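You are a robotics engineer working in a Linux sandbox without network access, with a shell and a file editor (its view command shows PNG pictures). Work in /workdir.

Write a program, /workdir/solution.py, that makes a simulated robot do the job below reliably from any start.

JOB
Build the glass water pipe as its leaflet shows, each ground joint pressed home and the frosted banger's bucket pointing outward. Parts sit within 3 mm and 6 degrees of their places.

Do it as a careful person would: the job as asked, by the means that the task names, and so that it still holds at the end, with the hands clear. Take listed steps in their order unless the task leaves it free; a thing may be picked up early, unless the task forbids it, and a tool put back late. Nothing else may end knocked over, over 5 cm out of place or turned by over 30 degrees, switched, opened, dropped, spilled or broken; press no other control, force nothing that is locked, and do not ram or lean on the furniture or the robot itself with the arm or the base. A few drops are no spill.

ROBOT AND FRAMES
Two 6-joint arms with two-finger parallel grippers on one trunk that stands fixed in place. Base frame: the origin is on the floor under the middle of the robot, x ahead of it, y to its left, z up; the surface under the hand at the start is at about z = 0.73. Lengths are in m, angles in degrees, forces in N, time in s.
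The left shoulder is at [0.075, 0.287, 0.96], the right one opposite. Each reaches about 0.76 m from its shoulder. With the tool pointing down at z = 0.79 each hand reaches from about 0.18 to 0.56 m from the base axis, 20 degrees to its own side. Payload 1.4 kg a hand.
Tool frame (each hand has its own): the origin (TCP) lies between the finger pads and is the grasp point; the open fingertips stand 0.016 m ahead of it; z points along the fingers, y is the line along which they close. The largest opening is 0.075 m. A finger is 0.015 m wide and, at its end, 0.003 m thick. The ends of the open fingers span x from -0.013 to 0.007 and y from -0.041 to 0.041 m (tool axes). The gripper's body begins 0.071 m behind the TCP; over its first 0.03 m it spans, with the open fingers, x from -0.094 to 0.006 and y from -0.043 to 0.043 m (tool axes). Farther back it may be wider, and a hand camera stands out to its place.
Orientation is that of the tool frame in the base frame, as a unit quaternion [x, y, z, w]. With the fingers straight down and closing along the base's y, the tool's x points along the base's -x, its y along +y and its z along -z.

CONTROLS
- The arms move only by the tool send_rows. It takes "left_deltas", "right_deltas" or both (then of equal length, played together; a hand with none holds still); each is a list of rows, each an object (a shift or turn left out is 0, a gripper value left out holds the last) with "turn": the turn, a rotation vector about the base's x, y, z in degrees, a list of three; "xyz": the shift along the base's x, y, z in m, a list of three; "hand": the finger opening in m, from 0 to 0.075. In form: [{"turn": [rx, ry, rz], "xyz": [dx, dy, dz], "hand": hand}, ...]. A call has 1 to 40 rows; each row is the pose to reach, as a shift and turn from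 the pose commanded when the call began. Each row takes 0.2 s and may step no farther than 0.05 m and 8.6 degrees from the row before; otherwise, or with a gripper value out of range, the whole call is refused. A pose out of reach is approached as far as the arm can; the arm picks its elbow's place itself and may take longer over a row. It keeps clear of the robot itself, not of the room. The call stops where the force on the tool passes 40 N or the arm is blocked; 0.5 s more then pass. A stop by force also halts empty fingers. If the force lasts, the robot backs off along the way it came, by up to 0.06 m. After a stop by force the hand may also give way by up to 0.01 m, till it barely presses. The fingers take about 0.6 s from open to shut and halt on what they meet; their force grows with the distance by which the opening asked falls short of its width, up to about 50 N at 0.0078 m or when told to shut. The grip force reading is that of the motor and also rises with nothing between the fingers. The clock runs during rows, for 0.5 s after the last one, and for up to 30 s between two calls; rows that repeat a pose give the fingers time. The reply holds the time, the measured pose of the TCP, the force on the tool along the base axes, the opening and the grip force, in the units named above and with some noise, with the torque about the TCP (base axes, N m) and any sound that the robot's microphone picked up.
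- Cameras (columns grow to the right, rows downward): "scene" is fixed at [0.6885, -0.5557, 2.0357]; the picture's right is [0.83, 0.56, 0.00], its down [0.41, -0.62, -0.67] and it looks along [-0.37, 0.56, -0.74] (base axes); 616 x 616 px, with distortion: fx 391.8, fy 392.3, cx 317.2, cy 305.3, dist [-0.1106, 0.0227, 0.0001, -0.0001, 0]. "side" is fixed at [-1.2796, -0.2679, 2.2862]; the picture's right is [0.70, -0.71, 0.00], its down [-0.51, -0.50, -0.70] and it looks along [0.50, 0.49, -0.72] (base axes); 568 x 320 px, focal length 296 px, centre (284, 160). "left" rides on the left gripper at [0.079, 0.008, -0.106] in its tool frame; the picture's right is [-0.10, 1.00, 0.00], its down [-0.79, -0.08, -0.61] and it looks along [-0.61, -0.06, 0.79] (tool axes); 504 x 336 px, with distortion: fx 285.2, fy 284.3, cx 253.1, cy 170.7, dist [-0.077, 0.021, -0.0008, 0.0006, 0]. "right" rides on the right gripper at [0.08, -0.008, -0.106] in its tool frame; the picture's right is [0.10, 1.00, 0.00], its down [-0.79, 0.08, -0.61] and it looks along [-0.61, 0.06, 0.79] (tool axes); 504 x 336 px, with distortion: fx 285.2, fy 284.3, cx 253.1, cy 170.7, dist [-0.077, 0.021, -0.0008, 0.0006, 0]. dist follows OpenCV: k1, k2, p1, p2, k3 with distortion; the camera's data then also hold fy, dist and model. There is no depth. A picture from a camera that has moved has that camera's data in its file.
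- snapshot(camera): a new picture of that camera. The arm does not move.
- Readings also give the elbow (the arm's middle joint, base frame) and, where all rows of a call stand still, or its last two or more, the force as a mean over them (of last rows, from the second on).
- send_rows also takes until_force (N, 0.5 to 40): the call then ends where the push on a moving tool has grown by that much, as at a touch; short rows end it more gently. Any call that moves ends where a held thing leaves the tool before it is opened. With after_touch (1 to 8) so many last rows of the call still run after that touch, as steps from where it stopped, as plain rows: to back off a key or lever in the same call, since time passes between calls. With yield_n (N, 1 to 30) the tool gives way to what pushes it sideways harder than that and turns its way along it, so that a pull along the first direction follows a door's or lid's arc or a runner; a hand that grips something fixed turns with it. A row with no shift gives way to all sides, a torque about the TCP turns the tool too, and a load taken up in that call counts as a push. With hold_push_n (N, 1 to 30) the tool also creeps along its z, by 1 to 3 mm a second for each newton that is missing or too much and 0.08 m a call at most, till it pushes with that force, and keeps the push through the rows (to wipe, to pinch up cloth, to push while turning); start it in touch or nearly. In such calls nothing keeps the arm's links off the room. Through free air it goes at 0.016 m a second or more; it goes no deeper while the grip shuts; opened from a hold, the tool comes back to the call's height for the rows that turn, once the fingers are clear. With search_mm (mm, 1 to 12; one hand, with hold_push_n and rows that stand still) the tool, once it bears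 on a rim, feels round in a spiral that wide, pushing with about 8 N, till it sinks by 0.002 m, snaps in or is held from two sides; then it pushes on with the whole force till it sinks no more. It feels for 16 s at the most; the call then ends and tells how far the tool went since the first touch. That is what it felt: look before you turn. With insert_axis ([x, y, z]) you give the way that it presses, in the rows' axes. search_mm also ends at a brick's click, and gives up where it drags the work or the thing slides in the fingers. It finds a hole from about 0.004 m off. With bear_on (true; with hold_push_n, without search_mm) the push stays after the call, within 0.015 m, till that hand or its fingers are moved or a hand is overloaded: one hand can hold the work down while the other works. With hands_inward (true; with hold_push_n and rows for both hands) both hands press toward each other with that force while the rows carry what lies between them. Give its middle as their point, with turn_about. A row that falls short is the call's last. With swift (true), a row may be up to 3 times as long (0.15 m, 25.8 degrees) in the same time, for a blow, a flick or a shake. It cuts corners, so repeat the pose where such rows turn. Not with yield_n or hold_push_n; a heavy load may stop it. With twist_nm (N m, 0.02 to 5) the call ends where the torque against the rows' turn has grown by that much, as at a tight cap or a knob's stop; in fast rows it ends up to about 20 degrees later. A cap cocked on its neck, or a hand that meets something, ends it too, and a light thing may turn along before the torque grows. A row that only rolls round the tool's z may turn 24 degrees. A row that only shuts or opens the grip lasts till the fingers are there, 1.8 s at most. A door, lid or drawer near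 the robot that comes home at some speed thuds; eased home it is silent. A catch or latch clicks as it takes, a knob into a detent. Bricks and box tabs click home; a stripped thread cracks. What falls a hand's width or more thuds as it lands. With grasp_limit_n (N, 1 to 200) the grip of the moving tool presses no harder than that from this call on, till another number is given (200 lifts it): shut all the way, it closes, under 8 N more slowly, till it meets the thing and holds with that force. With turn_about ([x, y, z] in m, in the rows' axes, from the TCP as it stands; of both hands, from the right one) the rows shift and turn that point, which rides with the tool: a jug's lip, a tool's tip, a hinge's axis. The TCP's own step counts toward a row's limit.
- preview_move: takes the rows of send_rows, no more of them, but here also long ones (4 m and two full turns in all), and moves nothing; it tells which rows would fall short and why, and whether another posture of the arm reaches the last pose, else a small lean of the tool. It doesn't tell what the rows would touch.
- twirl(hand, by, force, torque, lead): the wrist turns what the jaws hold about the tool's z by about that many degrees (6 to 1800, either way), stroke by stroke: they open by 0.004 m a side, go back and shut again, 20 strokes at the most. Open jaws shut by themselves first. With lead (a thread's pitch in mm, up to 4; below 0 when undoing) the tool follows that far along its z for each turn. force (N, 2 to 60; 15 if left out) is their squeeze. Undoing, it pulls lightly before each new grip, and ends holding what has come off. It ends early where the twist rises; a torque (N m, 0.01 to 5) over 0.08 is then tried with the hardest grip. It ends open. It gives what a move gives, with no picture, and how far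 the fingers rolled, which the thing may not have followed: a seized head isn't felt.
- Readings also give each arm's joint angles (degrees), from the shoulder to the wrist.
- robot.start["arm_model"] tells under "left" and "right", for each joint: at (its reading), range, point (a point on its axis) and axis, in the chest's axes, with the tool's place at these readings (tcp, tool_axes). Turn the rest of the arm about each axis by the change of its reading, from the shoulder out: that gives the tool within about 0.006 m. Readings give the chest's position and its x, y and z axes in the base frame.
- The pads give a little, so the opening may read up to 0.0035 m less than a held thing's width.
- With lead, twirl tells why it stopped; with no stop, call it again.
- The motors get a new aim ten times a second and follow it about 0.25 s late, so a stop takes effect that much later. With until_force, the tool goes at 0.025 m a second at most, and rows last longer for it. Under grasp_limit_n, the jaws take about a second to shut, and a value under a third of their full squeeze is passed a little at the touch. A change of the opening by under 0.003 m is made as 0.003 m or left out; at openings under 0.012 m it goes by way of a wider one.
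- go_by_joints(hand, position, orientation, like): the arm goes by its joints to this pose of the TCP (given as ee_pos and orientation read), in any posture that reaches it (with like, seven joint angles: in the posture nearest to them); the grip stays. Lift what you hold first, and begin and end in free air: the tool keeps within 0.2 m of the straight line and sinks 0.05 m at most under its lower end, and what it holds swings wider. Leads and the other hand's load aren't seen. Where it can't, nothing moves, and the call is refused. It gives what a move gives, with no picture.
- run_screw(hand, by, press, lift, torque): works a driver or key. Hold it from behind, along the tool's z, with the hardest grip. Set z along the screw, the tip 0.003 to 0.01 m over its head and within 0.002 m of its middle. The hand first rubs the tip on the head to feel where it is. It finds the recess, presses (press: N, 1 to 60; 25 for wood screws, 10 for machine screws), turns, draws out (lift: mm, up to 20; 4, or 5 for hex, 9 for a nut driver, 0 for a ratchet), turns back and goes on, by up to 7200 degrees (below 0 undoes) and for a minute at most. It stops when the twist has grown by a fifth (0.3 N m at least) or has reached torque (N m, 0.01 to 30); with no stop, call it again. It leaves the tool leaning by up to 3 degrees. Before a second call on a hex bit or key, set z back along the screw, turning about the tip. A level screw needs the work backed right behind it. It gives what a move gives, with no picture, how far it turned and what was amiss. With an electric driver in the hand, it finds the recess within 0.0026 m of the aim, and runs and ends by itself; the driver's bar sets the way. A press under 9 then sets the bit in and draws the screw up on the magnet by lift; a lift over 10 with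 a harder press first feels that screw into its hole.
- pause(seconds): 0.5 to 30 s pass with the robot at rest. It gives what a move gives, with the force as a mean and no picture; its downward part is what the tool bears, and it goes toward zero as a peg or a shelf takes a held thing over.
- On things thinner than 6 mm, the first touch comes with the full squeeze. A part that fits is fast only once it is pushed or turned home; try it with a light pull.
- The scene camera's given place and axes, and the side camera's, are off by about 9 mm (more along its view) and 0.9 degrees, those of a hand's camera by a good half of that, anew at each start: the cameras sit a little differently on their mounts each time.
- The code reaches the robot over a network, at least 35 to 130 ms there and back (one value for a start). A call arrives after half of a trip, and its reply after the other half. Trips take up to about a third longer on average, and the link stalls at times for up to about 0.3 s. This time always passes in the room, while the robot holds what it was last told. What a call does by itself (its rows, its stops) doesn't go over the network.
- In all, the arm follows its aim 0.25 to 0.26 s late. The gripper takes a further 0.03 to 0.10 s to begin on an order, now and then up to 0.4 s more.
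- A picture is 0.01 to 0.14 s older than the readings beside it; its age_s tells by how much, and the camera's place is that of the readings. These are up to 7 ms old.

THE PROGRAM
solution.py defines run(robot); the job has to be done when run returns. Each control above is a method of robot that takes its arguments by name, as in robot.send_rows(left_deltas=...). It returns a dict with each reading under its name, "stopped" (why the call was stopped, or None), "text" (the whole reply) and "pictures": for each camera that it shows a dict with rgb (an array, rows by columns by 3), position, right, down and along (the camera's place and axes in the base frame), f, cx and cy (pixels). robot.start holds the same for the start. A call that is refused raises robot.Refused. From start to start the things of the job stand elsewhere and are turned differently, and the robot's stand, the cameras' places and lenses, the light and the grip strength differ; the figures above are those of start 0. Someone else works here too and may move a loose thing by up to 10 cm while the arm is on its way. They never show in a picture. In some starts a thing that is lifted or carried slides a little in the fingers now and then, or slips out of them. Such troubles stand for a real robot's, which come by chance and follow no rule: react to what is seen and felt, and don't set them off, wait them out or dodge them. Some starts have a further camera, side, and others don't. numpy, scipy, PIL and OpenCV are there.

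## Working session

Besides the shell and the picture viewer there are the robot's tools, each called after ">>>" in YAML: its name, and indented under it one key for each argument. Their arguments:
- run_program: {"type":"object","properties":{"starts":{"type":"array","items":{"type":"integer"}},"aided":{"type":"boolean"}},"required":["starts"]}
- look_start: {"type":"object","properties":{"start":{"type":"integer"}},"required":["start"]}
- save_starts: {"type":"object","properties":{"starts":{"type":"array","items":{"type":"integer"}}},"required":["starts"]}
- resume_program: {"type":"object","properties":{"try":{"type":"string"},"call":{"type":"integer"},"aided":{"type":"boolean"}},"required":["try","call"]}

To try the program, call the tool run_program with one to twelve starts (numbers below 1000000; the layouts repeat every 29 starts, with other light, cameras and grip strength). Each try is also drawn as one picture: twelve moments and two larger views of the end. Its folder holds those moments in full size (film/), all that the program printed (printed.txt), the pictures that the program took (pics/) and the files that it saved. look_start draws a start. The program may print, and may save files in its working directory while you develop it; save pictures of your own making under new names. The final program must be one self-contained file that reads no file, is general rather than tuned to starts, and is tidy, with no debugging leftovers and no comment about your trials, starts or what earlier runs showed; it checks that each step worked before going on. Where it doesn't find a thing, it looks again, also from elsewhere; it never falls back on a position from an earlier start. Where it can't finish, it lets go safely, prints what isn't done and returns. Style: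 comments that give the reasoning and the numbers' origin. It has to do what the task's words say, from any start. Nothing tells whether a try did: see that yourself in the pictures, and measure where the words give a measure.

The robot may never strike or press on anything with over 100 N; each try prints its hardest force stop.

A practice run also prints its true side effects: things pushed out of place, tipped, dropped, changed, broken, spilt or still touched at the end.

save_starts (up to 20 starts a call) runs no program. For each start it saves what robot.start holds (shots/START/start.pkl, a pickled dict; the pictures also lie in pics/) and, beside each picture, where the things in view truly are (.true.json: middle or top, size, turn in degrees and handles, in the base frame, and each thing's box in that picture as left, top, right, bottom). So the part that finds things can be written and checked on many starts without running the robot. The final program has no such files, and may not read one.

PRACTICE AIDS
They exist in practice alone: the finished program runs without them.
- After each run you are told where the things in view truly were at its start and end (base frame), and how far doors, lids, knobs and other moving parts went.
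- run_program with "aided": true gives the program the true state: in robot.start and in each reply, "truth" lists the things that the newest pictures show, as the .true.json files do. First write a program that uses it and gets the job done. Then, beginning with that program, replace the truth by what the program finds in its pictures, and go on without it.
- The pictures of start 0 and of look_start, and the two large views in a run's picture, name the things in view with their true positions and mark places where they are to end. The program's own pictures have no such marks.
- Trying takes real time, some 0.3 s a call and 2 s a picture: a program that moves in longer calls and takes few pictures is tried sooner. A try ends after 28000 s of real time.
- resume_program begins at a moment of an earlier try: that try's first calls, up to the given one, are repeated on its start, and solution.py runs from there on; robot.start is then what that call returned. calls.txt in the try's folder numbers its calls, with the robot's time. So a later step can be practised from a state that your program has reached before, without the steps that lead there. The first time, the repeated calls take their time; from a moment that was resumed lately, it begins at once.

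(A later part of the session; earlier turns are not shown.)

View /tmp/a.png

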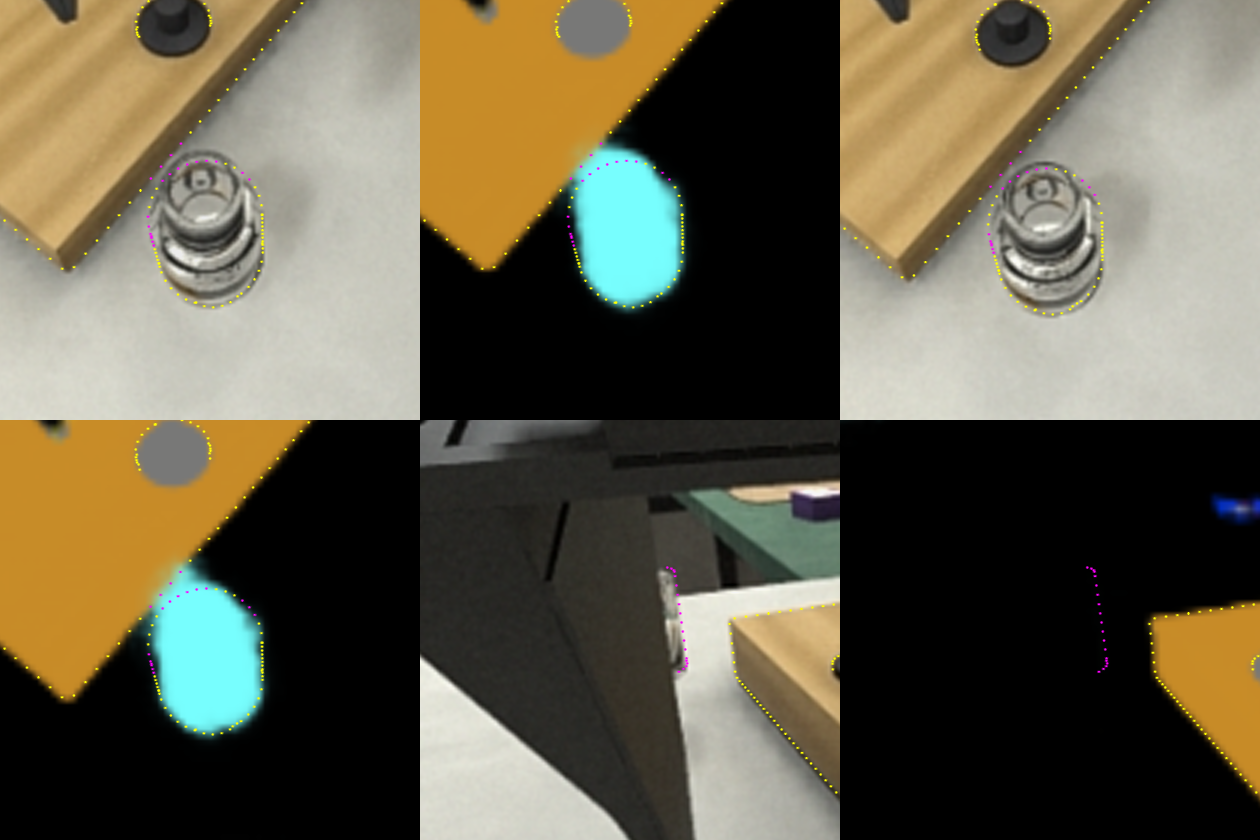

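```bash
cd /workdir; python3 - <<'E'
s=open('fromrun.py').read()
s=s.replace("""            if t is not None:
                m=truth_misfit""","""            if t is not None and 'diffuser' in b.name and length(t['centre']-b.centre)>.03:
                o=w.bodies['first diffuser' if b.name[0]=='s' else 'second diffuser']
                if o.known and length(o.centre-t['centre'])<.01: t=None
            if t is None and b.known and b.lost:
                ts=[truth_of(b,x['r']['truth']) for x in sorted(SH,key=lambda x:abs(x['n']-e['n']))[:8]];ts=[x for x in ts if x];t=ts[0] if ts else None
            if t is not None:
                m=truth_misfit""")
s=s.replace("""abs(tilt-t['tilt'])>3.2 or b.lost:""","""abs(tilt-t['tilt'])>3.2:""")
s=s.replace("R=load(run);rec","R=load(run);SH=shots(R);rec")
s=s.replace("for b in w.bodies.values() if not b.lost and b.name not in unsure","for b in w.bodies.values() if b.known and b.name not in unsure")
open('fromrun.py','w').write(s)
E
export OMP_NUM_THREADS=1 OPENBLAS_NUM_THREADS=1
A=$(ls -d runs/017_* | head -6); B=$(ls -d runs/017_* | tail -6)
(python3 fromrun.py $A && python3 labels.py $(for a in $A; do echo data/$(basename $a).pkl; done)) > /tmp/l1.txt 2>&1 &
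(python3 fromrun.py $B && python3 labels.py $(for a in $B; do echo data/$(basename $a).pkl; done)) > /tmp/l2.txt 2>&1 &
sleep 5; grep -n "=====\|PRINT" runs/017_start1016/log.txt | head -30
```

```text
14:  12   18.4 ===== first diffuser on left rack
40:  49   71.3 ===== reclaim catcher on right rack
66:  90  129.9 ===== long downstem on None
107: 165  240.0 PRINT long downstem: the push was stopped
115: 171  258.2 ===== long downstem on None
230: 303  458.5 PRINT long downstem: it has not gone home
232: 304  461.7 ===== long downstem on base
333: 417  634.9 PRINT long downstem: it has not gone home
335: 418  638.2 ===== long downstem on base
420: 509  779.8 PRINT long downstem: something is in the hand's way
422: 510  782.5 ===== long downstem on base
520: 612  946.0 PRINT long downstem: it has not gone home
522: 613  949.1 PRINT left ['long downstem', 'blue chamber', 'frosted banger', 'small ash catcher', 'second diffuser', 'banger liner', 'short downstem', 'green chamber', 'bubble cap', 'round bowl', 'bowl lid', 'straight mouthpiece'] clock 949 cpu 111 real 1510 pics 137
```

```bash
cd /workdir; sed -n 66,190p runs/017_start1016/log.txt | cut -c1-190; grep -i "long\|base" runs/017_start1016/printed.txt | head; ls runs/017_start1016
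```

```text
  90  129.9 ===== long downstem on None
  90  129.9   examine long downstem
  92  132.8     look l 0.2s ag 0.93 err[-0.0 0.1 0.1 0.2] tilt true 85 est 84.8
  92  132.8   find long downstem True 0.4s [-0.0 0.0 0.1 0.2]
  94  138.2     look l 0.2s ag 0.90 err[-0.2 0.1 0.1 0.1] tilt true 85 est 84.9
  94  138.2   find long downstem True 0.7s [-0.2 0.1 0.3 0.2]
  94  138.2   plan 1.8s left table [366.0 -149.7 736.1] merit 3.22 grip [10.6 -0.0 67.8] w 23 pick yaw -8 pitch 9 put yaw -57 pitch 9
  94  138.2   take long downstem
  96  145.2     look l 0.2s ag 0.94 err[0.0 0.1 0.2 0.1] tilt true 85 est 84.9
  99  147.8     look l 0.1s ag 0.68 err[-0.0 0.1 0.1 0.1] tilt true 85 est 84.9
 103  152.2       play l 2 F [-1.8  0.3 -0. ] op 21.4 
 105  153.8     look l 0.2s ag 0.83 err[0.3 -0.2 0.4 0.2] tilt true 84 est 83.8 inhand [-25.5 0.2 18.3]
 105  153.8   set_down long downstem
 105  153.8       route left None
 108  162.6     look l 0.2s ag 0.89 err[0.2 0.0 -0.5 0.1] tilt true 84 est 83.9 inhand [-25.8 0.1 19.4]
 112  165.4     look l 0.2s ag 0.87 err[0.3 0.7 -0.5 0.3] tilt true 85 est 84.6 inhand [-25.8 0.1 19.4]
 118  172.5   let_go left
 120  175.3   examine long downstem
 122  178.7     look r 0.2s ag 0.92 err[-0.0 0.1 0.2 -0.0] tilt true 85 est 85.0
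 122  178.7   find long downstem True 0.2s [-0.0 0.1 0.2 -0.1]
 124  180.4     look r 0.2s ag 0.92 err[-0.0 0.1 0.2 0.0] tilt true 85 est 85.0
 124  180.4   find long downstem True 0.5s [-0.1 0.1 0.2 -0.0]
 124  180.4   plan 1.0s right seat merit 3.88 grip [7.8 -0.0 79.8] w 23 pick yaw 121 pitch -40 put yaw 52 pitch 45
 124  180.4   take long downstem
 124  180.4       route right None
 127  190.8     look r 0.1s ag 0.90 err[0.1 0.3 -0.0 0.0] tilt true 85 est 85.0
 131  194.2     look r 0.1s ag 0.86 err[0.1 0.4 -0.0 -0.0] tilt true 85 est 85.0
 135  196.8     look r 0.1s ag 0.84 err[0.1 0.3 -0.0 0.0] tilt true 85 est 85.0
 137  199.3       play r 2 F [-1.8  2.   6.1] op 21.5 
 138  200.9   present long downstem
 140  206.3     look r 0.1s ag 0.92 err/base[-0.7 0.5 0.0] tilt true 1 est 0.1 left [3.6 -8.6 75.2] pag 0.62 inhand [21.1 0.4 33.6]
 140  206.3     confirm base True 0.62
 141  210.3   enter long downstem
 143  210.3     look l+r 0.3s ag 0.92 err/base[-0.6 0.2 -0.2] tilt true 1 est 0.4 left [3.8 -8.0 75.3] pag 0.81 inhand [21.2 0.4 33.5]
 148  213.4     look l+r 0.3s ag 0.92 err/base[-0.7 0.7 -0.2] tilt true 1 est 0.7 left [0.2 2.6 64.3] pag 0.80 inhand [21.4 0.4 33.4]
 153  216.3     look l+r 0.3s ag 0.92 err/base[-0.7 0.5 -0.0] tilt true 1 est 0.2 left [0.9 0.7 63.9] pag 0.81 inhand [21.5 0.4 33.4]
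 159  221.1     look l+r 0.3s ag 0.92 err/base[0.2 0.4 -0.1] tilt true 0 est 0.3 left [1.2 -0.2 45.6] pag 0.84 inhand [21.2 0.4 33.7]
 159  221.1   press_home long downstem
 161  226.5       play r 6 F [0.4 0.4 3.1] op 21.5 
 162  228.1       play r 5 F [-1.4 -1.6  5.4] op 21.5 
 165  240.0       play r 14 F [-3.4 -3.2 15.7] op 21.5 heard: snap | stopped in row 14 (right hand): the arm was blocked; the commanded pose is now the measured one
 165  240.0 PRINT long downstem: the push was stopped
 165  240.0   recover long downstem
 167  245.5   set_down long downstem
 167  245.5       route right None
 168  248.3   set_down long downstem
 168  248.3       route right None
 169  251.1   set_down long downstem
 169  251.1       route right None
 171  258.2 ===== long downstem on None
 171  258.2   survey 
 175  261.8     look l+r 0.4s
 179  267.1     look l+r 0.4s
 183  272.2     look l+r 0.3s
 183  272.2   find long downstem False 0.2s 
 183  272.2   VISION missed long downstem
 183  272.2   examine long downstem
 185  275.9     look l 0.2s ag 0.67 err[0.1 0.0 0.0] tilt true 0 est 0.1
 185  275.9     confirm long downstem True 0.67
 185  275.9   find long downstem False 0.1s 
 185  275.9   VISION missed long downstem
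 187  281.6     look l 0.2s ag 0.85 err[0.1 0.0 -0.0] tilt true 0 est 0.0
 187  281.6   find long downstem True 0.7s [0.2 -0.0 0.0]
 187  281.6   plan 2.0s left seat merit 4.95 grip [0.0 0.0 79.0] w 23 pick yaw -19 pitch 15 put yaw -18 pitch 15
 187  281.6   take long downstem
 189  286.6     look l 0.2s ag 0.60 err/base[-0.3 0.0 0.2] tilt true 0 est 0.2 left [0.1 -0.0 -0.4] pag 0.85
 189  286.6     confirm long downstem True 0.60
 193  290.3     look l 0.2s ag 0.79 err/base[-0.4 0.0 0.2] tilt true 0 est 0.2 left [0.1 -0.0 -0.4] pag 0.85
 196  292.9       settle True [1.8 -0.8 2.6]
 197  294.7       play l 2 F [-0.3 -0.   0. ] op 22.8 
 197  294.7   press_home long downstem
 199  297.5       play l 4 F [ 0.5 -0.3  3.4] op 22.8 
 200  298.9       play l 4 F [ 1.3 -0.6  5.7] op 22.8 
 201  301.3       play l 9 F [-1.6  0.5  7.4] op 22.8 
 202  303.7       play l 9 F [ 0.6 -0.5 12.1] op 22.8 
 203  306.1       play l 9 F [-3.1  0.9 15. ] op 22.8 
 204  308.5       play l 9 F [-3.2  0.4 18.8] op 22.8 
 205  310.9       play l 9 F [-1.4  0.2 23.2] op 22.8 
 207  314.1     look l 0.2s ag 0.70 err/base[-0.6 -0.2 -0.0] tilt true 0 est 0.3 left [0.2 0.2 -0.1] pag 0.88 inhand [6.5 0.0 34.7]
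 207  314.1     confirm long downstem True 0.70
 207  314.1   let_go left
 210  317.3     look l 0.2s ag 0.60 err/base[-0.3 -0.1 0.2] tilt true 0 est 0.2 left [0.1 0.1 -0.3] pag 0.83
 210  317.3     confirm long downstem True 0.60
 211  320.0   plan 2.0s left seat merit 4.95 grip [0.0 0.0 79.0] w 23 pick yaw -19 pitch 14 put yaw -20 pitch 14
 211  320.0   take long downstem
 213  323.0     look l 0.2s ag 0.64 err/base[-0.3 -0.1 0.2] tilt true 0 est 0.1 left [0.1 0.1 -0.3] pag 0.86
 213  323.0     confirm long downstem True 0.64
 218  327.5     look l 0.2s ag 0.79 err/base[-0.3 -0.1 0.2] tilt true 0 est 0.1 left [0.1 0.2 -0.3] pag 0.87
 222  331.8       play l 2 F [-0.9  0.6 -0.4] op 22.8 
 222  331.8   press_home long downstem
 225  335.9       play l 4 F [-2.2  0.8  2.8] op 22.8 
 226  337.4       play l 4 F [1.  0.2 6.3] op 22.8 
 227  339.8       play l 9 F [-1.5  0.7  8.5] op 22.8 
 228  342.1       play l 9 F [-0.9  0.5 12.3] op 22.8 
 229  344.5       play l 9 F [-1.9  0.8 15.8] op 22.8 
 230  346.9       play l 9 F [-2.8  1.7 20.1] op 22.8 
 231  349.1       play l 8 F [-0.8  0.4 24.2] op 22.8 
 233  352.3     look l 0.2s ag 0.68 err/base[-0.6 -0.0 -0.2] tilt true 0 est 0.2 left [0.2 0.2 -0.0] pag 0.86 inhand [9.5 -0.1 36.1]
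 233  352.3     confirm long downstem True 0.68
 233  352.3   let_go left
 236  355.6     look l 0.2s ag 0.60 err/base[-0.3 -0.0 0.1] tilt true 0 est 0.1 left [0.0 0.1 -0.3] pag 0.85
 236  355.6     confirm long downstem True 0.60
 236  355.6   plan 1.9s left seat merit 4.95 grip [0.0 0.0 79.0] w 23 pick yaw -22 pitch 14 put yaw -19 pitch 14
 236  355.6   take long downstem
 238  359.0     look l 0.2s ag 0.61 err/base[-0.2 -0.0 0.2] tilt true 0 est 0.1 left [0.1 0.1 -0.3] pag 0.85
 238  359.0     confirm long downstem True 0.61
 240  361.3       settle True [0.4 -0.4 3.3]
 242  362.7     look l 0.2s ag 0.79 err/base[-0.3 -0.0 0.1] tilt true 0 est 0.1 left [0.1 0.1 -0.3] pag 0.81
 245  365.4       settle True [1.4 -0.8 4.0]
 246  367.0       play l 2 F [ 0.  -0.2 -0.4] op 22.7 
 246  367.0   press_home long downstem
 248  369.8       play l 4 F [ 1.  -0.3  2.6] op 22.7 
 249  371.2       play l 4 F [ 1.  -0.3  4.7] op 22.7 
 250  373.6       play l 9 F [ 0.7 -0.5  7. ] op 22.7 
 251  376.1       play l 9 F [-1.5  0.4 11.2] op 22.7 
 252  378.4       play l 9 F [-2.9  0.9 14.3] op 22.6 
 253  380.8       play l 9 F [-1.5  0.8 19.2] op 22.6 
 254  383.3       play l 9 F [-1.1  0.4 22.4] op 22.6 
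 255  384.9       play l 5 F [-2.2  1.  23.2] op 22.6 
 257  388.1     look l 0.2s ag 0.65 err/base[-0.5 -0.1 -0.1] tilt true 0 est 0.2 left [0.3 0.4 -0.1] pag 0.87 inhand [7.8 0.2 33.5]
 257  388.1     confirm long downstem True 0.65
 257  388.1   let_go left
 260  391.4     look l 0.2s ag 0.64 err/base[-0.2 0.0 0.1] tilt true 0 est 0.1 left [0.1 0.1 -0.3] pag 0.84
 260  391.4     confirm long downstem True 0.64
 260  391.4   plan 1.9s left seat merit 4.95 grip [0.0 -0.0 79.0] w 23 pick yaw -25 pitch 14 put yaw -19 pitch 14
165 long downstem: the push was stopped
303 long downstem: it has not gone home
417 long downstem: it has not gone home
509 long downstem: something is in the hand's way
612 long downstem: it has not gone home
613 left ['long downstem', 'blue chamber', 'frosted banger', 'small ash catcher', 'second diffuser', 'banger liner', 'short downstem', 'green chamber', 'bubble cap', 'round bowl', 'bowl lid', 'straight mouthpiece'] clock 949 cpu 111 real 1510 pics 137
calls.txt
film
film.png
log.txt
pics
printed.txt
rec.pkl
solution.py
```

```bash
cd /workdir; cat /tmp/l1.txt /tmp/l2.txt; for s in 1031 1020 1026; do echo "#### $s"; grep -n "PRINT" runs/017_start$s/log.txt | cut -c1-120; done; n=$(grep -n PRINT runs/017_start1031/log.txt | head -1 | cut -d: -f1); sed -n $((n-28)),$((n+3))p runs/017_start1031/log.txt | cut -c1-170
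```

```text
017_start1015 {'dup': 110, 'ok': 138, 'early': 4} ag 0.81 unsure 2
017_start1016 {'dup': 86, 'ok': 47, 'early': 4} ag 0.88 unsure 0
017_start1026 {'dup': 72, 'ok': 163, 'early': 4} ag 0.85 unsure 3
#### 1031
144: 217  343.5 PRINT frosted banger: the base is not where it was
195: 277  439.0 PRINT frosted banger: no grip on it is within reach
207: 283  457.5 PRINT frosted banger: no grip on it is within reach
219: 288  473.3 PRINT frosted banger: no grip on it is within reach
231: 293  488.6 PRINT frosted banger: no grip on it is within reach
233: 294  494.0 PRINT left ['frosted banger', 'second diffuser', 'banger liner', 'short downstem', 'green chamber', 'bub
#### 1020
138: 165  263.1 PRINT long downstem: the base is not where it was
277: 384  523.7 PRINT blue chamber: its foot did not find the socket
433: 601  827.0 PRINT blue chamber: its foot did not find the socket
528: 746 1017.5 PRINT ABORT
529: 746 1017.5 PRINT left ['blue chamber', 'second diffuser', 'banger liner', 'short downstem', 'green chamber', 'bubbl
#### 1026
313: 415  625.0 PRINT short downstem: the base is not where it was
367: 495  757.1 PRINT short downstem: it does not go down into its socket
430: 574  901.0 PRINT short downstem: the base is not where it was
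477: 627  993.5 PRINT short downstem: the base is not where it was
543: 701 1121.3 PRINT short downstem: the base is not where it was
552: 707 1136.8 PRINT left ['short downstem', 'green chamber', 'bubble cap', 'round bowl', 'bowl lid', 'straight mouthpi
 184  268.8       route left None
 187  277.9     look l 0.2s ag 0.71 err/right rack[0.1 0.1 0.2 -0.0] tilt true 0 est 0.1
 191  281.5     look l 0.2s ag 0.55 err/right rack[0.2 0.1 0.2 -0.1] tilt true 0 est 0.1
 193  284.4       play l 2 F [-2.   2.7  0.5] op 28.0 
 194  286.0   present frosted banger
 196  289.3     look l 0.2s ag 0.39 err[-0.3 -0.1 -0.1 -0.3] tilt true 0 est 0.3 left [-1.9 -1.3 45.3] pag 0.00 inhand [22.3 10.0 -1.2]
 196  289.3     confirm frosted banger False 0.39
 196  289.3     confirm base False 0.00
 197  294.1   examine base
 199  297.1     look r 0.2s ag 0.50 err[-0.5 -2.3 -0.4 0.1 -0.0] tilt true 19 est 19.0 inhand [23.2 9.6 -1.2]
 201  300.8     look r 0.2s ag 0.00 err[-0.1 -1.8 -0.1 0.0 0.0] tilt true 19 est 19.0 inhand [23.5 9.3 -1.3]
 201  300.8     confirm base False 0.24
 201  300.8   find base True 0.7s [-0.2 -0.2 -0.2 0.1]
 204  310.8     look l 0.2s ag 0.31 err/reclaim catcher[0.1 -0.1 0.2 0.1] tilt true 1 est 0.3 left [-2.1 3.7 43.2] pag 0.00 inhand [22.7 9.4 -1.4]
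 204  310.8     confirm frosted banger False 0.41
 204  310.8     confirm base False 0.00
 205  315.5   examine base
 207  318.6     look r 0.2s ag 0.54 err[-0.2 -1.9 -0.2 0.4 -0.2] tilt true 18 est 18.2 inhand [23.0 9.3 -0.9]
 209  322.2     look r 0.2s ag 0.00 err[-0.0 -1.5 -0.1 0.3 0.2] tilt true 19 est 18.7 inhand [23.2 9.0 -1.0]
 209  322.2     confirm base False 0.41
 209  322.2   find base True 0.9s [-0.2 -0.3 -0.2 0.2]
 212  332.2     look l 0.1s ag 0.25 err/reclaim catcher[0.5 0.1 -0.0 0.2] tilt true 2 est 0.3 left [-2.5 1.5 42.4] pag 0.00 inhand [22.6 9.1 -0.7]
 212  332.2     confirm frosted banger False 0.45
 212  332.2     confirm base False 0.00
 213  336.9   examine base
 215  339.9     look r 0.2s ag 0.54 err[-0.4 -2.2 -0.1 0.5 0.1] tilt true 19 est 18.9 inhand [22.9 9.3 -1.1]
 217  343.5     look r 0.2s ag 0.00 err[-0.0 -1.7 0.0 0.3 0.0] tilt true 19 est 18.9 inhand [23.0 9.0 -1.3]
 217  343.5     confirm base True 0.50
 217  343.5 PRINT frosted banger: the base is not where it was
 217  343.5   recover frosted banger
 219  349.4   set_down frosted banger
 219  349.4       route left None
```

```bash
cd /workdir; sed -n 14,48p runs/017_start1020/log.txt | cut -c1-170; n=$(grep -n PRINT runs/017_start1029/log.txt | head -1 | cut -d: -f1); grep -n PRINT runs/017_start1029/log.txt | cut -c1-120;  sed -n $((n-12)),$((n+3))p runs/017_start1029/log.txt | cut -c1-230
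```

```text
  12   17.4   VISION missed frosted banger
  12   17.4   find leaflet True 0.5s 
  12   17.4 ===== first diffuser on left rack
  12   17.4   plan 1.1s left seat merit 4.50 grip [-1.5 0.1 50.8] w 12 pick yaw -4 pitch 14 put yaw -29 pitch 15
  12   17.4   take first diffuser
  14   32.3     look l 0.2s ag 0.84 err/left rack[0.4 0.4 0.1] tilt true 0 est 0.1
  17   34.9     look l 0.2s ag 0.88 err/left rack[0.3 0.4 0.1] tilt true 0 est 0.1
  21   39.3       play l 2 F [-0.6 -0.4  0.2] op 11.5 
  22   40.9   present first diffuser
  25   47.1     look l 0.2s ag 0.51 err/base[-0.0 0.2 0.1] tilt true 0 est 0.2 left [-1.0 0.7 54.2] pag 0.87 inhand [6.4 -0.4 26.5]
  25   47.1     confirm first diffuser True 0.51
  26   51.2   enter first diffuser
  28   51.2     look l+r 0.4s ag 0.42 err/base[0.1 0.2 0.1] tilt true 0 est 0.2 left [-1.1 0.7 54.2] pag 0.54 inhand [6.4 -0.5 26.6]
  28   51.2     confirm first diffuser False 0.42
  28   51.2     confirm base True 0.54
  31   53.7     look l+r 0.3s ag 0.39 err/base[-0.2 0.1 0.1] tilt true 1 est 0.1 left [0.1 -0.1 36.5] pag 0.56 inhand [6.8 -0.4 26.3]
  31   53.7     confirm first diffuser False 0.39
  31   53.7     confirm base True 0.56
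  34   57.7       settle True [0.1 0.4 3.2]
  37   59.5     look l+r 0.3s ag 0.30 err/base[0.0 -0.2 0.0] tilt true 0 est 0.1 left [-1.1 0.2 18.7] pag 0.53 inhand [6.6 -0.5 26.5]
  37   59.5     confirm first diffuser False 0.30
  37   59.5   press_home first diffuser
  39   64.2       play l 6 F [ 0.9 -0.9  4. ] op 11.5 
  40   66.2       play l 7 F [-2.1  1.1  4.1] op 11.5 
  43   67.6     look l+r 0.3s ag 0.04 err/base[0.3 0.0 0.1] tilt true 1 est 0.3 left [0.8 -1.1 0.2] pag 0.57 inhand [6.6 -0.5 26.6]
  43   67.6     confirm first diffuser False 0.04
  43   67.6   let_go left
  47   71.7     look l+r 0.3s ag 0.44 err/base[0.5 -0.6 0.1] tilt true 0 est 0.4 left [0.3 -0.3 -0.1] pag 0.54
  47   71.7     confirm first diffuser False 0.44
  48   76.0   examine first diffuser
  50   77.2     look l 0.2s ag 0.59 err[-0.3 -0.3 -0.1] tilt true 0 est 0.4
  50   77.2     confirm first diffuser True 0.59
  50   77.2   find first diffuser True 0.3s [-0.3 -0.3 -0.1]
  52   82.5     look l 0.2s ag 0.69 err[-0.0 0.0 0.0] tilt true 0 est 0.1
  52   82.5     confirm first diffuser True 0.69
344: 484  746.3 PRINT green chamber: the arm was stopped
379: 525  798.5 PRINT round bowl: the arm was stopped on its way
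428: 601  912.6 PRINT round bowl: something is in the hand's way
441: 610  939.4 PRINT round bowl: something is in the hand's way
456: 619  964.6 PRINT round bowl: something is in the hand's way
471: 628  990.5 PRINT round bowl: something is in the hand's way
473: 629  995.5 PRINT left ['round bowl', 'bowl lid', 'straight mouthpiece'] clock 995 cpu 150 real 1563 pics 229
 469  723.3       play l 8 F [ 1.  -0.5 10.5] op 22.9 
 470  725.5       play l 8 F [ 0.3  0.1 13.3] op 22.9 heard: snap
 471  727.4   let_go left
 475  730.2     look l+r 0.3s ag 0.87 err/small ash catcher[-0.2 -0.3 0.4] tilt true 0 est 0.6 left [0.0 0.1 -0.8] pag 0.74
 476  733.6 ===== green chamber on left rack
 476  733.6   plan 2.3s left seat merit 4.79 grip [0.0 -0.0 79.0] w 37 pick yaw -4 pitch 24 put yaw -48 pitch 24
 476  733.6   take green chamber
 478  739.2     look l 0.1s ag 0.95 err/left rack[-0.2 -0.0 0.2] tilt true 0 est 0.1
 479  740.2       settle True [-0.2 0.2 -3.4]
 481  741.8     look l 0.1s ag 0.96 err/left rack[-0.2 0.0 0.2] tilt true 0 est 0.0
 483  744.3       play l 2 F [-0.1  0.2  0.1] op 36.3 
 484  746.3       play l 5 F [ 1.5  0.7 -0.1] op 0.0 stopped in row 5 (left hand): the held thing left the tool; the commanded pose is now the measured one
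 484  746.3 PRINT green chamber: the arm was stopped
 484  746.3   recover green chamber
 486  749.7 ===== bubble cap on right rack
 486  749.7   plan 1.3s right seat merit 4.40 grip [-0.9 -1.3 43.8] w 12 pick yaw 55 pitch 14 put yaw 27 pitch 15
```

```bash
cd /workdir; sed -n 48,75p runs/017_start1020/log.txt | cut -c1-170; grep -n "first diffuser" runs/017_start1020/log.txt | head -40 | tail -12 | cut -c1-150; echo; sed -n 368,430p runs/017_start1029/log.txt | cut -c1-200
```

```text
  52   82.5     confirm first diffuser True 0.69
  52   82.5   find first diffuser False 0.5s 
  52   82.5   VISION missed first diffuser
  52   82.5 ===== reclaim catcher on right rack
  52   82.5   plan 2.0s right seat merit 4.73 grip [0.0 0.0 65.0] w 22 pick yaw -11 pitch 24 put yaw 26 pitch 24
  52   82.5   take reclaim catcher
  55   93.7     look r 0.2s ag 0.81 err/right rack[-0.1 -0.3 0.1] tilt true 0 est 0.2
  58   96.7     look r 0.2s ag 0.93 err/right rack[-0.1 -0.3 0.1] tilt true 0 est 0.2
  59   98.6       play r 2 F [-2.  -0.7  0.3] op 21.1 
  60  100.2   present reclaim catcher
  62  103.8     look r 0.2s ag 0.78 err/base[0.5 -0.3 0.4] tilt true 0 est 0.3 left [-1.3 -5.7 41.7] pag 0.82 inhand [14.5 -0.3 30.1]
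  63  107.6   enter reclaim catcher
  65  107.6     look l+r 0.4s ag 0.70 err/base[0.3 -0.4 0.4] tilt true 0 est 0.2 left [-1.4 -5.7 41.6] pag 0.71 inhand [14.2 -0.3 30.0]
  65  107.6     confirm reclaim catcher True 0.70
  70  111.5     look l+r 0.3s ag 0.72 err/base[0.0 -0.1 0.3] tilt true 0 est 0.2 left [-0.1 -2.0 26.1] pag 0.74 inhand [14.6 -0.3 30.2]
  74  116.3       play r 6 F [1.8 1.4 5.7] op 21.1 
  76  116.3     look l+r 0.3s ag 0.81 err/base[-0.2 0.3 0.6] tilt true 1 est 0.6 left [0.3 3.1 20.4] pag 0.73 inhand [14.8 -0.2 30.2]
  80  118.8     look l+r 0.3s ag 0.78 err/base[0.3 -0.2 0.4] tilt true 1 est 0.4 left [-0.3 2.4 26.3] pag 0.75 inhand [14.5 -0.2 30.5]
  85  122.1     look l+r 0.3s ag 0.78 err/base[0.1 0.2 0.3] tilt true 0 est 0.3 left [-0.0 -2.2 30.4] pag 0.71 inhand [14.3 -0.1 30.5]
  92  128.6     look l+r 0.3s ag 0.83 err/base[-0.3 -0.4 0.3] tilt true 1 est 0.6 left [0.5 -1.3 12.0] pag 0.71 inhand [14.6 -0.1 29.9]
  92  128.6   press_home reclaim catcher
  93  130.9       play r 5 F [-2.7 -1.6 -0.5] op 21.1 
  94  132.5       play r 5 F [-0.5  0.   3.4] op 21.1 
  95  133.9       play r 4 F [0.3 0.7 5.4] op 21.1 
  96  136.9       play r 12 F [-2.8 -1.9  6.1] op 21.1 
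  97  139.8       play r 11 F [-2.7 -1.5 10.2] op 21.1 
  98  142.6       play r 11 F [-1.6 -1.  14.4] op 21.1 heard: snap
  99  145.8   let_go right
27:  28   51.2     confirm first diffuser False 0.42
30:  31   53.7     confirm first diffuser False 0.39
34:  37   59.5     confirm first diffuser False 0.30
35:  37   59.5   press_home first diffuser
39:  43   67.6     confirm first diffuser False 0.04
42:  47   71.7     confirm first diffuser False 0.44
43:  48   76.0   examine first diffuser
45:  50   77.2     confirm first diffuser True 0.59
46:  50   77.2   find first diffuser True 0.3s [-0.3 -0.3 -0.1]
48:  52   82.5     confirm first diffuser True 0.69
49:  52   82.5   find first diffuser False 0.5s 
50:  52   82.5   VISION missed first diffuser

 511  777.9   let_go right
 515  781.5     look l+r 0.3s ag 0.63 err/banger liner[0.4 -0.5 -0.3] tilt true 0 est 0.3 left [0.5 0.4 0.1] pag 0.49
 515  781.5     confirm bubble cap True 0.63
 516  786.2 ===== round bowl on left rack
 516  786.2   plan 1.1s left seat merit 4.94 grip [0.0 -0.0 47.0] w 32 pick yaw -18 pitch 14 put yaw -33 pitch 14
 516  786.2   take round bowl
 518  789.6     look l 0.2s ag 0.92 err/left rack[-0.1 -0.1 0.2] tilt true 0 est 0.0
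 521  792.4     look l 0.2s ag 0.89 err/left rack[-0.1 -0.1 0.2] tilt true 0 est 0.0
 523  795.0       play l 2 F [-0.2  0.2 -0.2] op 29.8 
 524  796.6   present round bowl
 525  798.5       play l 13 F [ 1.4 -2.2  0.8] op 0.0 stopped in row 5 (left hand): the held thing left the tool; the commanded pose is now the measured one
 525  798.5 PRINT round bowl: the arm was stopped on its way
 525  798.5   recover round bowl
 528  804.1 ===== green chamber on None
 528  804.1   survey 
 532  807.6     look l+r 0.3s
 536  812.9     look l+r 0.3s
 540  817.7     look l+r 0.3s
 540  817.7   plan 2.4s left seat merit 4.80 grip [0.0 -0.0 79.0] w 37 pick yaw -1 pitch 24 put yaw -47 pitch 24
 540  817.7   take green chamber
 542  822.8     look l 0.1s ag 0.95 err/left rack[-0.5 -0.0 -0.0] tilt true 0 est 0.5
 545  825.4     look l 0.1s ag 0.96 err/left rack[-0.4 -0.1 0.0] tilt true 0 est 0.5
 546  827.1       play l 2 F [0.3 0.6 1.7] op 36.3 
 547  828.7   present green chamber
 550  835.9     look l 0.2s ag 0.79 err/blue chamber[-0.3 -0.6 -0.3] tilt true 2 est 0.8 left [-6.0 -3.0 59.7] pag 0.24 inhand [15.4 -1.0 36.1]
 550  835.9     confirm base True 0.64
 551  840.0   enter green chamber
 553  840.0     look l+r 0.4s ag 0.82 err/blue chamber[0.4 -0.2 -0.2] tilt true 1 est 0.6 left [-5.9 -2.9 59.9] pag 0.50 inhand [15.2 -0.9 36.0]
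 553  840.0     confirm base True 0.50
 558  843.6     look l+r 0.3s ag 0.80 err/blue chamber[0.3 -0.4 0.1] tilt true 2 est 0.5 left [0.5 1.8 45.3] pag 0.55 inhand [15.1 -0.8 36.0]
 558  843.6     confirm base True 0.54
 563  847.2     look l+r 0.3s ag 0.73 err/blue chamber[0.1 -0.3 -0.1] tilt true 1 est 0.1 left [-0.1 0.3 29.1] pag 0.71 inhand [15.2 -0.8 36.0]
 563  847.2     confirm base True 0.58
 569  852.3     look l+r 0.3s ag 0.82 err/blue chamber[0.8 0.2 -0.1] tilt true 1 est 0.3 left [0.3 -0.3 12.4] pag 0.75 inhand [15.2 -0.7 36.1]
 569  852.3   press_home green chamber
 571  856.1       play l 6 F [ 1.1 -0.6  5. ] op 36.3 
 572  858.7       play l 10 F [-1.3  1.1  5.2] op 36.3 
 573  861.2       play l 10 F [ 0.1  0.2 10.4] op 36.3 
 574  863.9       play l 10 F [-1.   1.3 13.4] op 36.3 heard: snap
 575  866.7   let_go left
 579  869.4     look l+r 0.3s ag 0.83 err/blue chamber[-0.1 -0.1 -0.4] tilt true 0 est 0.3 left [-0.1 -0.0 0.4] pag 0.85
 580  873.1 ===== round bowl on None
 580  873.1   survey 
 584  877.1     look l+r 0.4s
 588  882.3     look l+r 0.3s
 592  887.1     look l+r 0.4s
 592  887.1   find round bowl True 1.2s [-0.3 -0.5 0.1 0.0]
 592  887.1   examine round bowl
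 594  891.7     look l 0.3s ag 0.73 err[-0.3 0.1 -0.1 -0.0] tilt true 73 est 73.0
 594  891.7   find round bowl True 0.5s [-0.3 0.1 -0.1 -0.0]
 596  898.6     look l 0.2s ag 0.79 err[-0.4 -0.6 -0.2 0.1] tilt true 73 est 72.9
 596  898.6   find round bowl True 0.7s [-0.5 -0.5 -0.3 0.1]
 596  898.6   plan 1.1s left seat merit 4.10 grip [4.2 -0.0 41.9] w 32 pick yaw -95 pitch -27 put yaw -30 pitch 44
 596  898.6   take round bowl
 596  898.6       route left -1.2
 597  903.0       route left -1.2
 599  910.4     look l 0.2s ag 0.81 err[0.1 -0.5 -0.1 -0.0] tilt true 73 est 73.0
 600  911.7       play l 2 F [ 1.1 -3.6  0.2] op 51.2 the left forearm leant on something, up to 7 N
 601  912.6       play l 2 F [-2.9  2.8 -0.6] op 51.2 the left forearm leant on something, up to 6 N
 601  912.6       settle False [-0.8 6.9 -7.7]
 601  912.6 PRINT round bowl: something is in the hand's way
 601  912.6   recover round bowl
 602  917.7 ===== round bowl on None
```

```bash
cd /workdir; python3 calls.py 017_start1029 596 602 | cut -c1-260; ls runs/017_start1029/film; grep -n "leant\|hardest" runs/017_start*/log.txt | grep -v 1029 | cut -c1-200 | head; cat src/20_kin.py | head -40
```

```text
597 r 8 last [-50.8  88.2  59.1] [  8.8 -21.3 -44.5] from [ 353. -422.  962.] got [ 302.6 -333.8 1020.8] q [ -7.  -19.5   0.  112.5  61.3  88.3 -11.9] 
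598 l 32 last [-11.2 -41.   10.2] [   3.3   35.9 -153.4] from [337. 163. 814.] got [322.1 121.8 825.2] q [ 48.4  44.1   0.   90.2  67.6 107.1 -43.1] 
600 l 2 last [  1.9   6.7 -10.4] [ 0.5 -0.5 -1. ] from [325. 122. 824.] got [329.9 119.3 817. ] q [ 48.3  44.2   0.   91.3  64.  108.2 -44.2] the left forearm leant on something, up to 7 N
601 l 2 last [-1.9 -6.7 10.4] [-0.5  0.5  1. ] from [327. 128. 814.] got [324.8 122.2 823.2] q [ 48.4  44.2   0.   90.7  66.7 107.8 -43.6] the left forearm leant on something, up to 6 N
602 l 21 last [-29.9 208.4 192.8] [-40.1 -38.4  90.2] from [325. 122. 824.] got [ 295.6  330.4 1017.4] q [ -9.7 -17.2   0.  110.7  65.1  84.5  -8.3] 
00_0s.png
01_39s.png
02_75s.png
03_100s.png
04_148s.png
05_231s.png
06_320s.png
07_447s.png
08_622s.png
09_729s.png
10_850s.png
11_996s.png
runs/017_start1020/log.txt:102: 133  207.8       play l 5 F [ 1.6 -3.1  2.5] op 40.3 the left forearm leant on something, up to 9 N
runs/017_start1020/log.txt:104: 135  209.0       play l 2 F [ 0.3 -0.2  2.1] op 40.3 the left forearm leant on something, up to 11 N
runs/017_start1020/log.txt:105: 136  209.8       play l 1 F [ 1.5 -1.7  2.7] op 40.3 the left forearm leant on something, up to 9 N
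runs/017_start1020/log.txt:106: 137  210.6       play l 1 F [-0.3 -1.2  2.9] op 40.3 the left forearm leant on something, up to 8 N
runs/017_start1020/log.txt:109: 139  211.8       play l 1 F [0.6 0.5 3.3] op 40.3 the left forearm leant on something, up to 10 N
runs/017_start1020/log.txt:110: 140  212.6       play l 1 F [0.7 0.7 4.7] op 40.3 the left forearm leant on something, up to 12 N
runs/017_start1020/log.txt:111: 141  213.4       play l 1 F [-0.6  2.   6.3] op 40.3 the left forearm leant on something, up to 17 N
runs/017_start1020/log.txt:113: 142  214.9       play l 2 F [1.1 0.4 5.2] op 21.4 the left forearm leant on something, up to 17 N
runs/017_start1020/log.txt:114: 143  216.5       play l 5 F [-0.8  0.1 -0.7] op 21.4 the left forearm leant on something, up to 15 N
runs/017_start1023/log.txt:458: 630  940.1       play r 18 F [-2.  -1.4  0.5] op 38.6 the right forearm leant on something, up to 4 N
# ----------------------------------------------------------------------------- the arms
# Joint ranges and link lengths are those of robot.start["arm_model"], turned back to zero angles.
# side is 1 for the left arm and -1 for the right one, its mirror image.

JOINT_LOW = np.array([-148, -88, 2, -88, 2, -118]) * DEG
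JOINT_HIGH = np.array([173, 118, 175, 88, 178, 118]) * DEG
ELBOW_STRAIGHT = np.arctan2(0.06, 0.245)
UPPER_ARM, FOREARM, WRIST_LINK, TOOL_LENGTH, TOOL_OFFSET = 0.264, np.hypot(0.06, 0.245), 0.074, 0.1663, 0.044
SHOULDER = {side: np.array([0.06, 0.3 * side, 0.96]) for side in (1, -1)}


def arm_plane(yaw):
    """The level directions along and across the upright plane in which the arm folds."""
    c, s = np.cos(yaw), np.sin(yaw)
    return np.stack([c, s, 0 * c], -1), np.stack([-s, c, 0 * c], -1)


def leaning(angle, first, second):
    return np.cos(angle)[..., None] * first + np.sin(angle)[..., None] * second


def forward(side, q):
    """Tool pose, and a point on each joint's axis with its direction."""
    q1, q2, q3, q4, q5, q6 = np.moveaxis(q, -1, 0)
    out, across = arm_plane(-side * q1)
    link, hinge = leaning(q2 + q3 + q4, UP, out), leaning(q2 + q3 + q4, out, -UP)
    z = leaning(q5, -side * across, link)
    x = leaning(-side * q6, hinge, np.cross(z, hinge))
    shoulder = SHOULDER[side] + 0.02 * out
    elbow = shoulder + UPPER_ARM * leaning(q2, UP, out)
    fourth = elbow + FOREARM * leaning(q2 + q3 - ELBOW_STRAIGHT, UP, out)
    wrist = fourth + WRIST_LINK * link
    tool = frame(wrist + TOOL_OFFSET * x + TOOL_LENGTH * z, np.stack([x, np.cross(z, x), z], -1))
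    points = np.stack([shoulder - 0.02 * out, shoulder, elbow, fourth, wrist, wrist + 0.035 * z], -2)
    return tool, points, np.stack([0 * out - side * UP, across, across, across, -side * hinge, -side * z], -2)


def joints_for(side, pose):
    """Joint angles, elbow up, for a tool pose; out of reach the elbow comes out overstretched."""
    x, z = pose[..., :3, 0], pose[..., :3, 2]
```

View /workdir/runs/017_start1029/film.png

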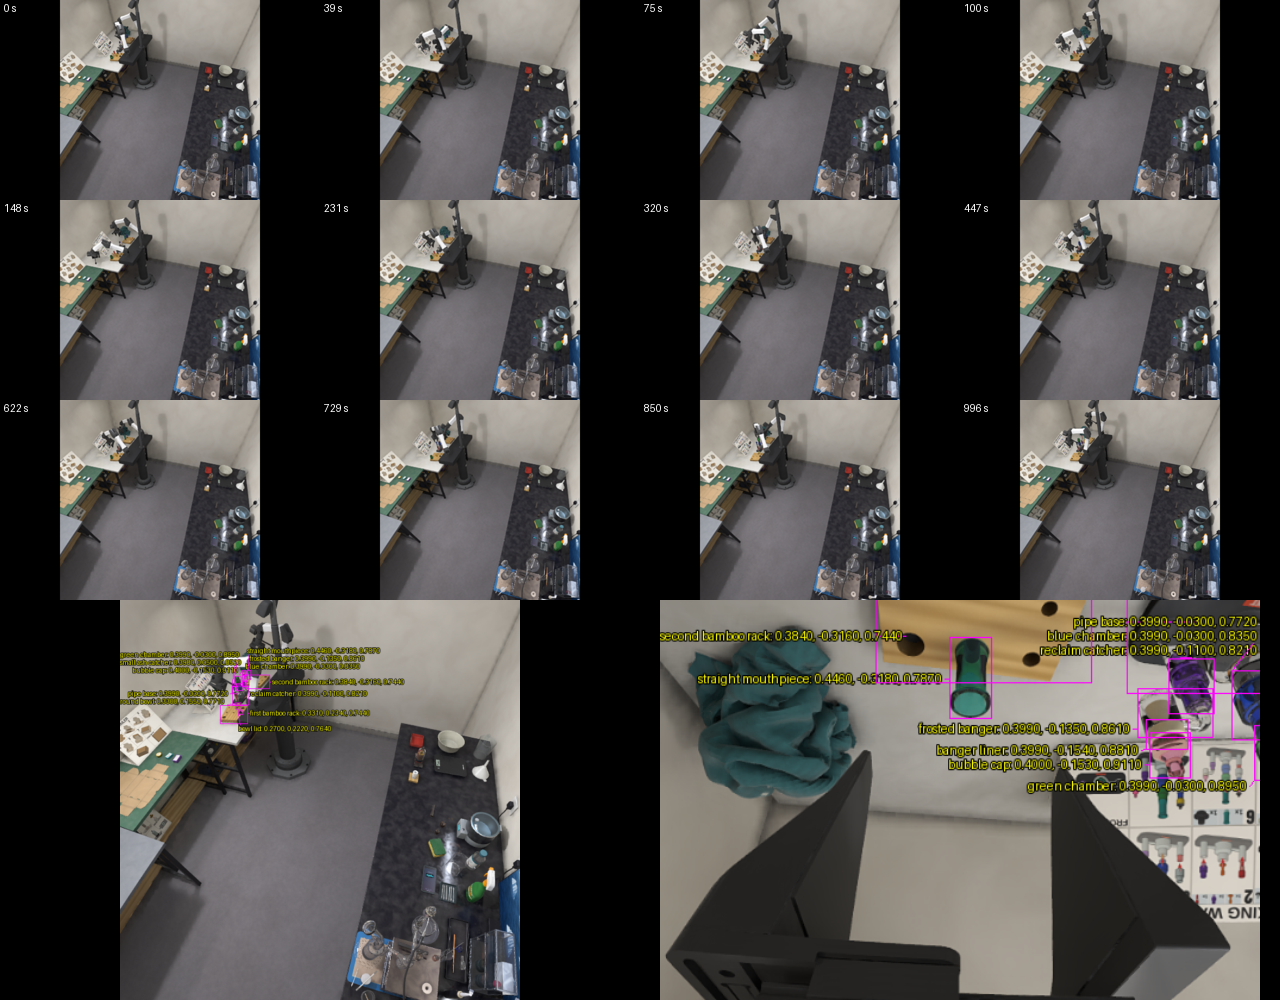

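```bash
cd /workdir; cat > /tmp/u.py <<'E'
import sys;sys.path.insert(0,'/workdir')
from devload import *
np.set_printoptions(suppress=True,precision=0)
for run,n,side in(('017_start1029',601,1),('017_start1020',136,1),('017_start1020',142,1),('017_start1023',631,-1)):
    R=load(run);w=World();e=[e for e in R['rec'] if e['n']==n][0];restore(w,e['before']);a=w.arms[side]
    print(run,n,'q',a.q/DEG,'points',a.points[2:]*1e3,'tcp',a.pose[:3,3]*1e3,'cam',a.camera[:3,3]*1e3,'other tcp',w.arms[-side].pose[:3,3]*1e3)
    for b in w.known_bodies():
        P=carry(b.pose,b.skin);out=[]
        for i in (2,3):
            p,q=a.points[i],a.points[i+1];t=np.clip((P-p)@(q-p)/((q-p)@(q-p)),0,1);d=length(P-p-t[:,None]*(q-p));out+=[d.min()*1e3,t[d.argmin()]*100]
        L=carry(inverse(a.pose),P);d=length(P-a.points[4]);out+=[d.min()*1e3,*L[d.argmin()]*1e3]
        if min(out[0],out[2])<95: print('  ',b.name,np.array(out))
E
python3 /tmp/u.py; cat /tmp/l1.txt /tmp/l2.txt | tail -30
```

```text
017_start1029 601 q [ 48.  44.  91.  64. 108. -44.] points [[ 190.  146. 1152.]
 [ 327.  -17. 1017.]
 [ 313.   -0.  947.]
 [ 316.   15.  915.]] tcp [331. 112. 817.] cam [340. 135. 945.] other tcp [ 300. -330. 1019.]
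   short downstem [ 132.  100.   93.  100.   93.  -13.   71. -115.]
   green chamber [  99.  100.   73.   90.   74.  -59.   72. -158.]
017_start1020 136 q [ 29.  58.  83.  64. 107. -28.] points [[ 273.  182. 1100.]
 [ 448.   84.  947.]
 [ 422.   99.  879.]
 [ 414.  114.  848.]] tcp [368. 204. 753.] cam [364. 222. 877.] other tcp [ 301. -330. 1018.]
   first diffuser [ 122.  100.   90.  100.   90. -119.   48. -155.]
   base [ 136.  100.   91.  100.   91. -121.   37. -135.]
017_start1020 142 q [ 30.  59.  82.  66. 107. -28.] points [[ 274.  180. 1097.]
 [ 449.   81.  944.]
 [ 421.   97.  878.]
 [ 413.  112.  847.]] tcp [365. 204. 755.] cam [364. 220. 880.] other tcp [ 300. -329. 1017.]
   first diffuser [ 120.  100.   89.  100.   89. -117.   50. -157.]
   base [ 133.  100.   90.  100.   90. -120.   39. -137.]
017_start1023 631 q [31. 53. 88. 41. 51. 69.] points [[ 268. -184. 1109.]
 [ 444.  -85.  958.]
 [ 440.  -87.  884.]
 [ 427.  -69.  857.]] tcp [352.  18. 780.] cam [333. -14. 909.] other tcp [ 299.  330. 1017.]
   reclaim catcher [ 133.  100.   92.  100.   92.  -69.   80. -128.]
   frosted banger [  85.  100.   53.   90.   54.  -64.   49. -175.]
   banger liner [  77.  100.   53.   75.   54.  -64.   50. -174.]
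   bubble cap [  64.  100.   54.   63.   58.  -58.   53. -183.]
017_start1015 {'dup': 110, 'ok': 138, 'early': 4} ag 0.81 unsure 2
017_start1016 {'dup': 86, 'ok': 47, 'early': 4} ag 0.88 unsure 0
017_start1017 {'dup': 55, 'ok': 202, 'early': 4} ag 0.76 unsure 13
017_start1020 {'dup': 134, 'ok': 121, 'early': 4} ag 0.79 unsure 11
017_start1021 {'dup': 56, 'ok': 179, 'early': 4} ag 0.77 unsure 2
017_start1023 {'dup': 78, 'ok': 176, 'early': 4} ag 0.72 unsure 2
017_start1026 {'dup': 72, 'ok': 163, 'early': 4} ag 0.85 unsure 3
017_start1029 {'dup': 50, 'ok': 175, 'early': 4} ag 0.81 unsure 2
017_start1030 {'dup': 94, 'ok': 83, 'early': 4} ag 0.81 unsure 4
017_start1031 {'dup': 28, 'ok': 60, 'early': 8} ag 0.83 unsure 1
017_start1038 {'dup': 84, 'ok': 161, 'early': 4} ag 0.82 unsure 3
017_start1043 {'dup': 37, 'ok': 61, 'early': 4} ag 0.86 unsure 61
```

```bash
cd /workdir; while pgrep -f labels.py >/dev/null; do sleep 5; done; cat /tmp/l1.txt /tmp/l2.txt | grep -v dup; ls lab | wc -l; python3 showlab.py 017_start10[12] 1
```

```text
017_start1015 132 138
017_start1016 47 47
017_start1017 191 202
017_start1020 115 121
017_start1021 169 179
017_start1023 162 176
017_start1026 159 163
017_start1029 164 175
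017_start1030 77 83
017_start1031 55 60
017_start1038 156 161
017_start1043 60 61
2076
```

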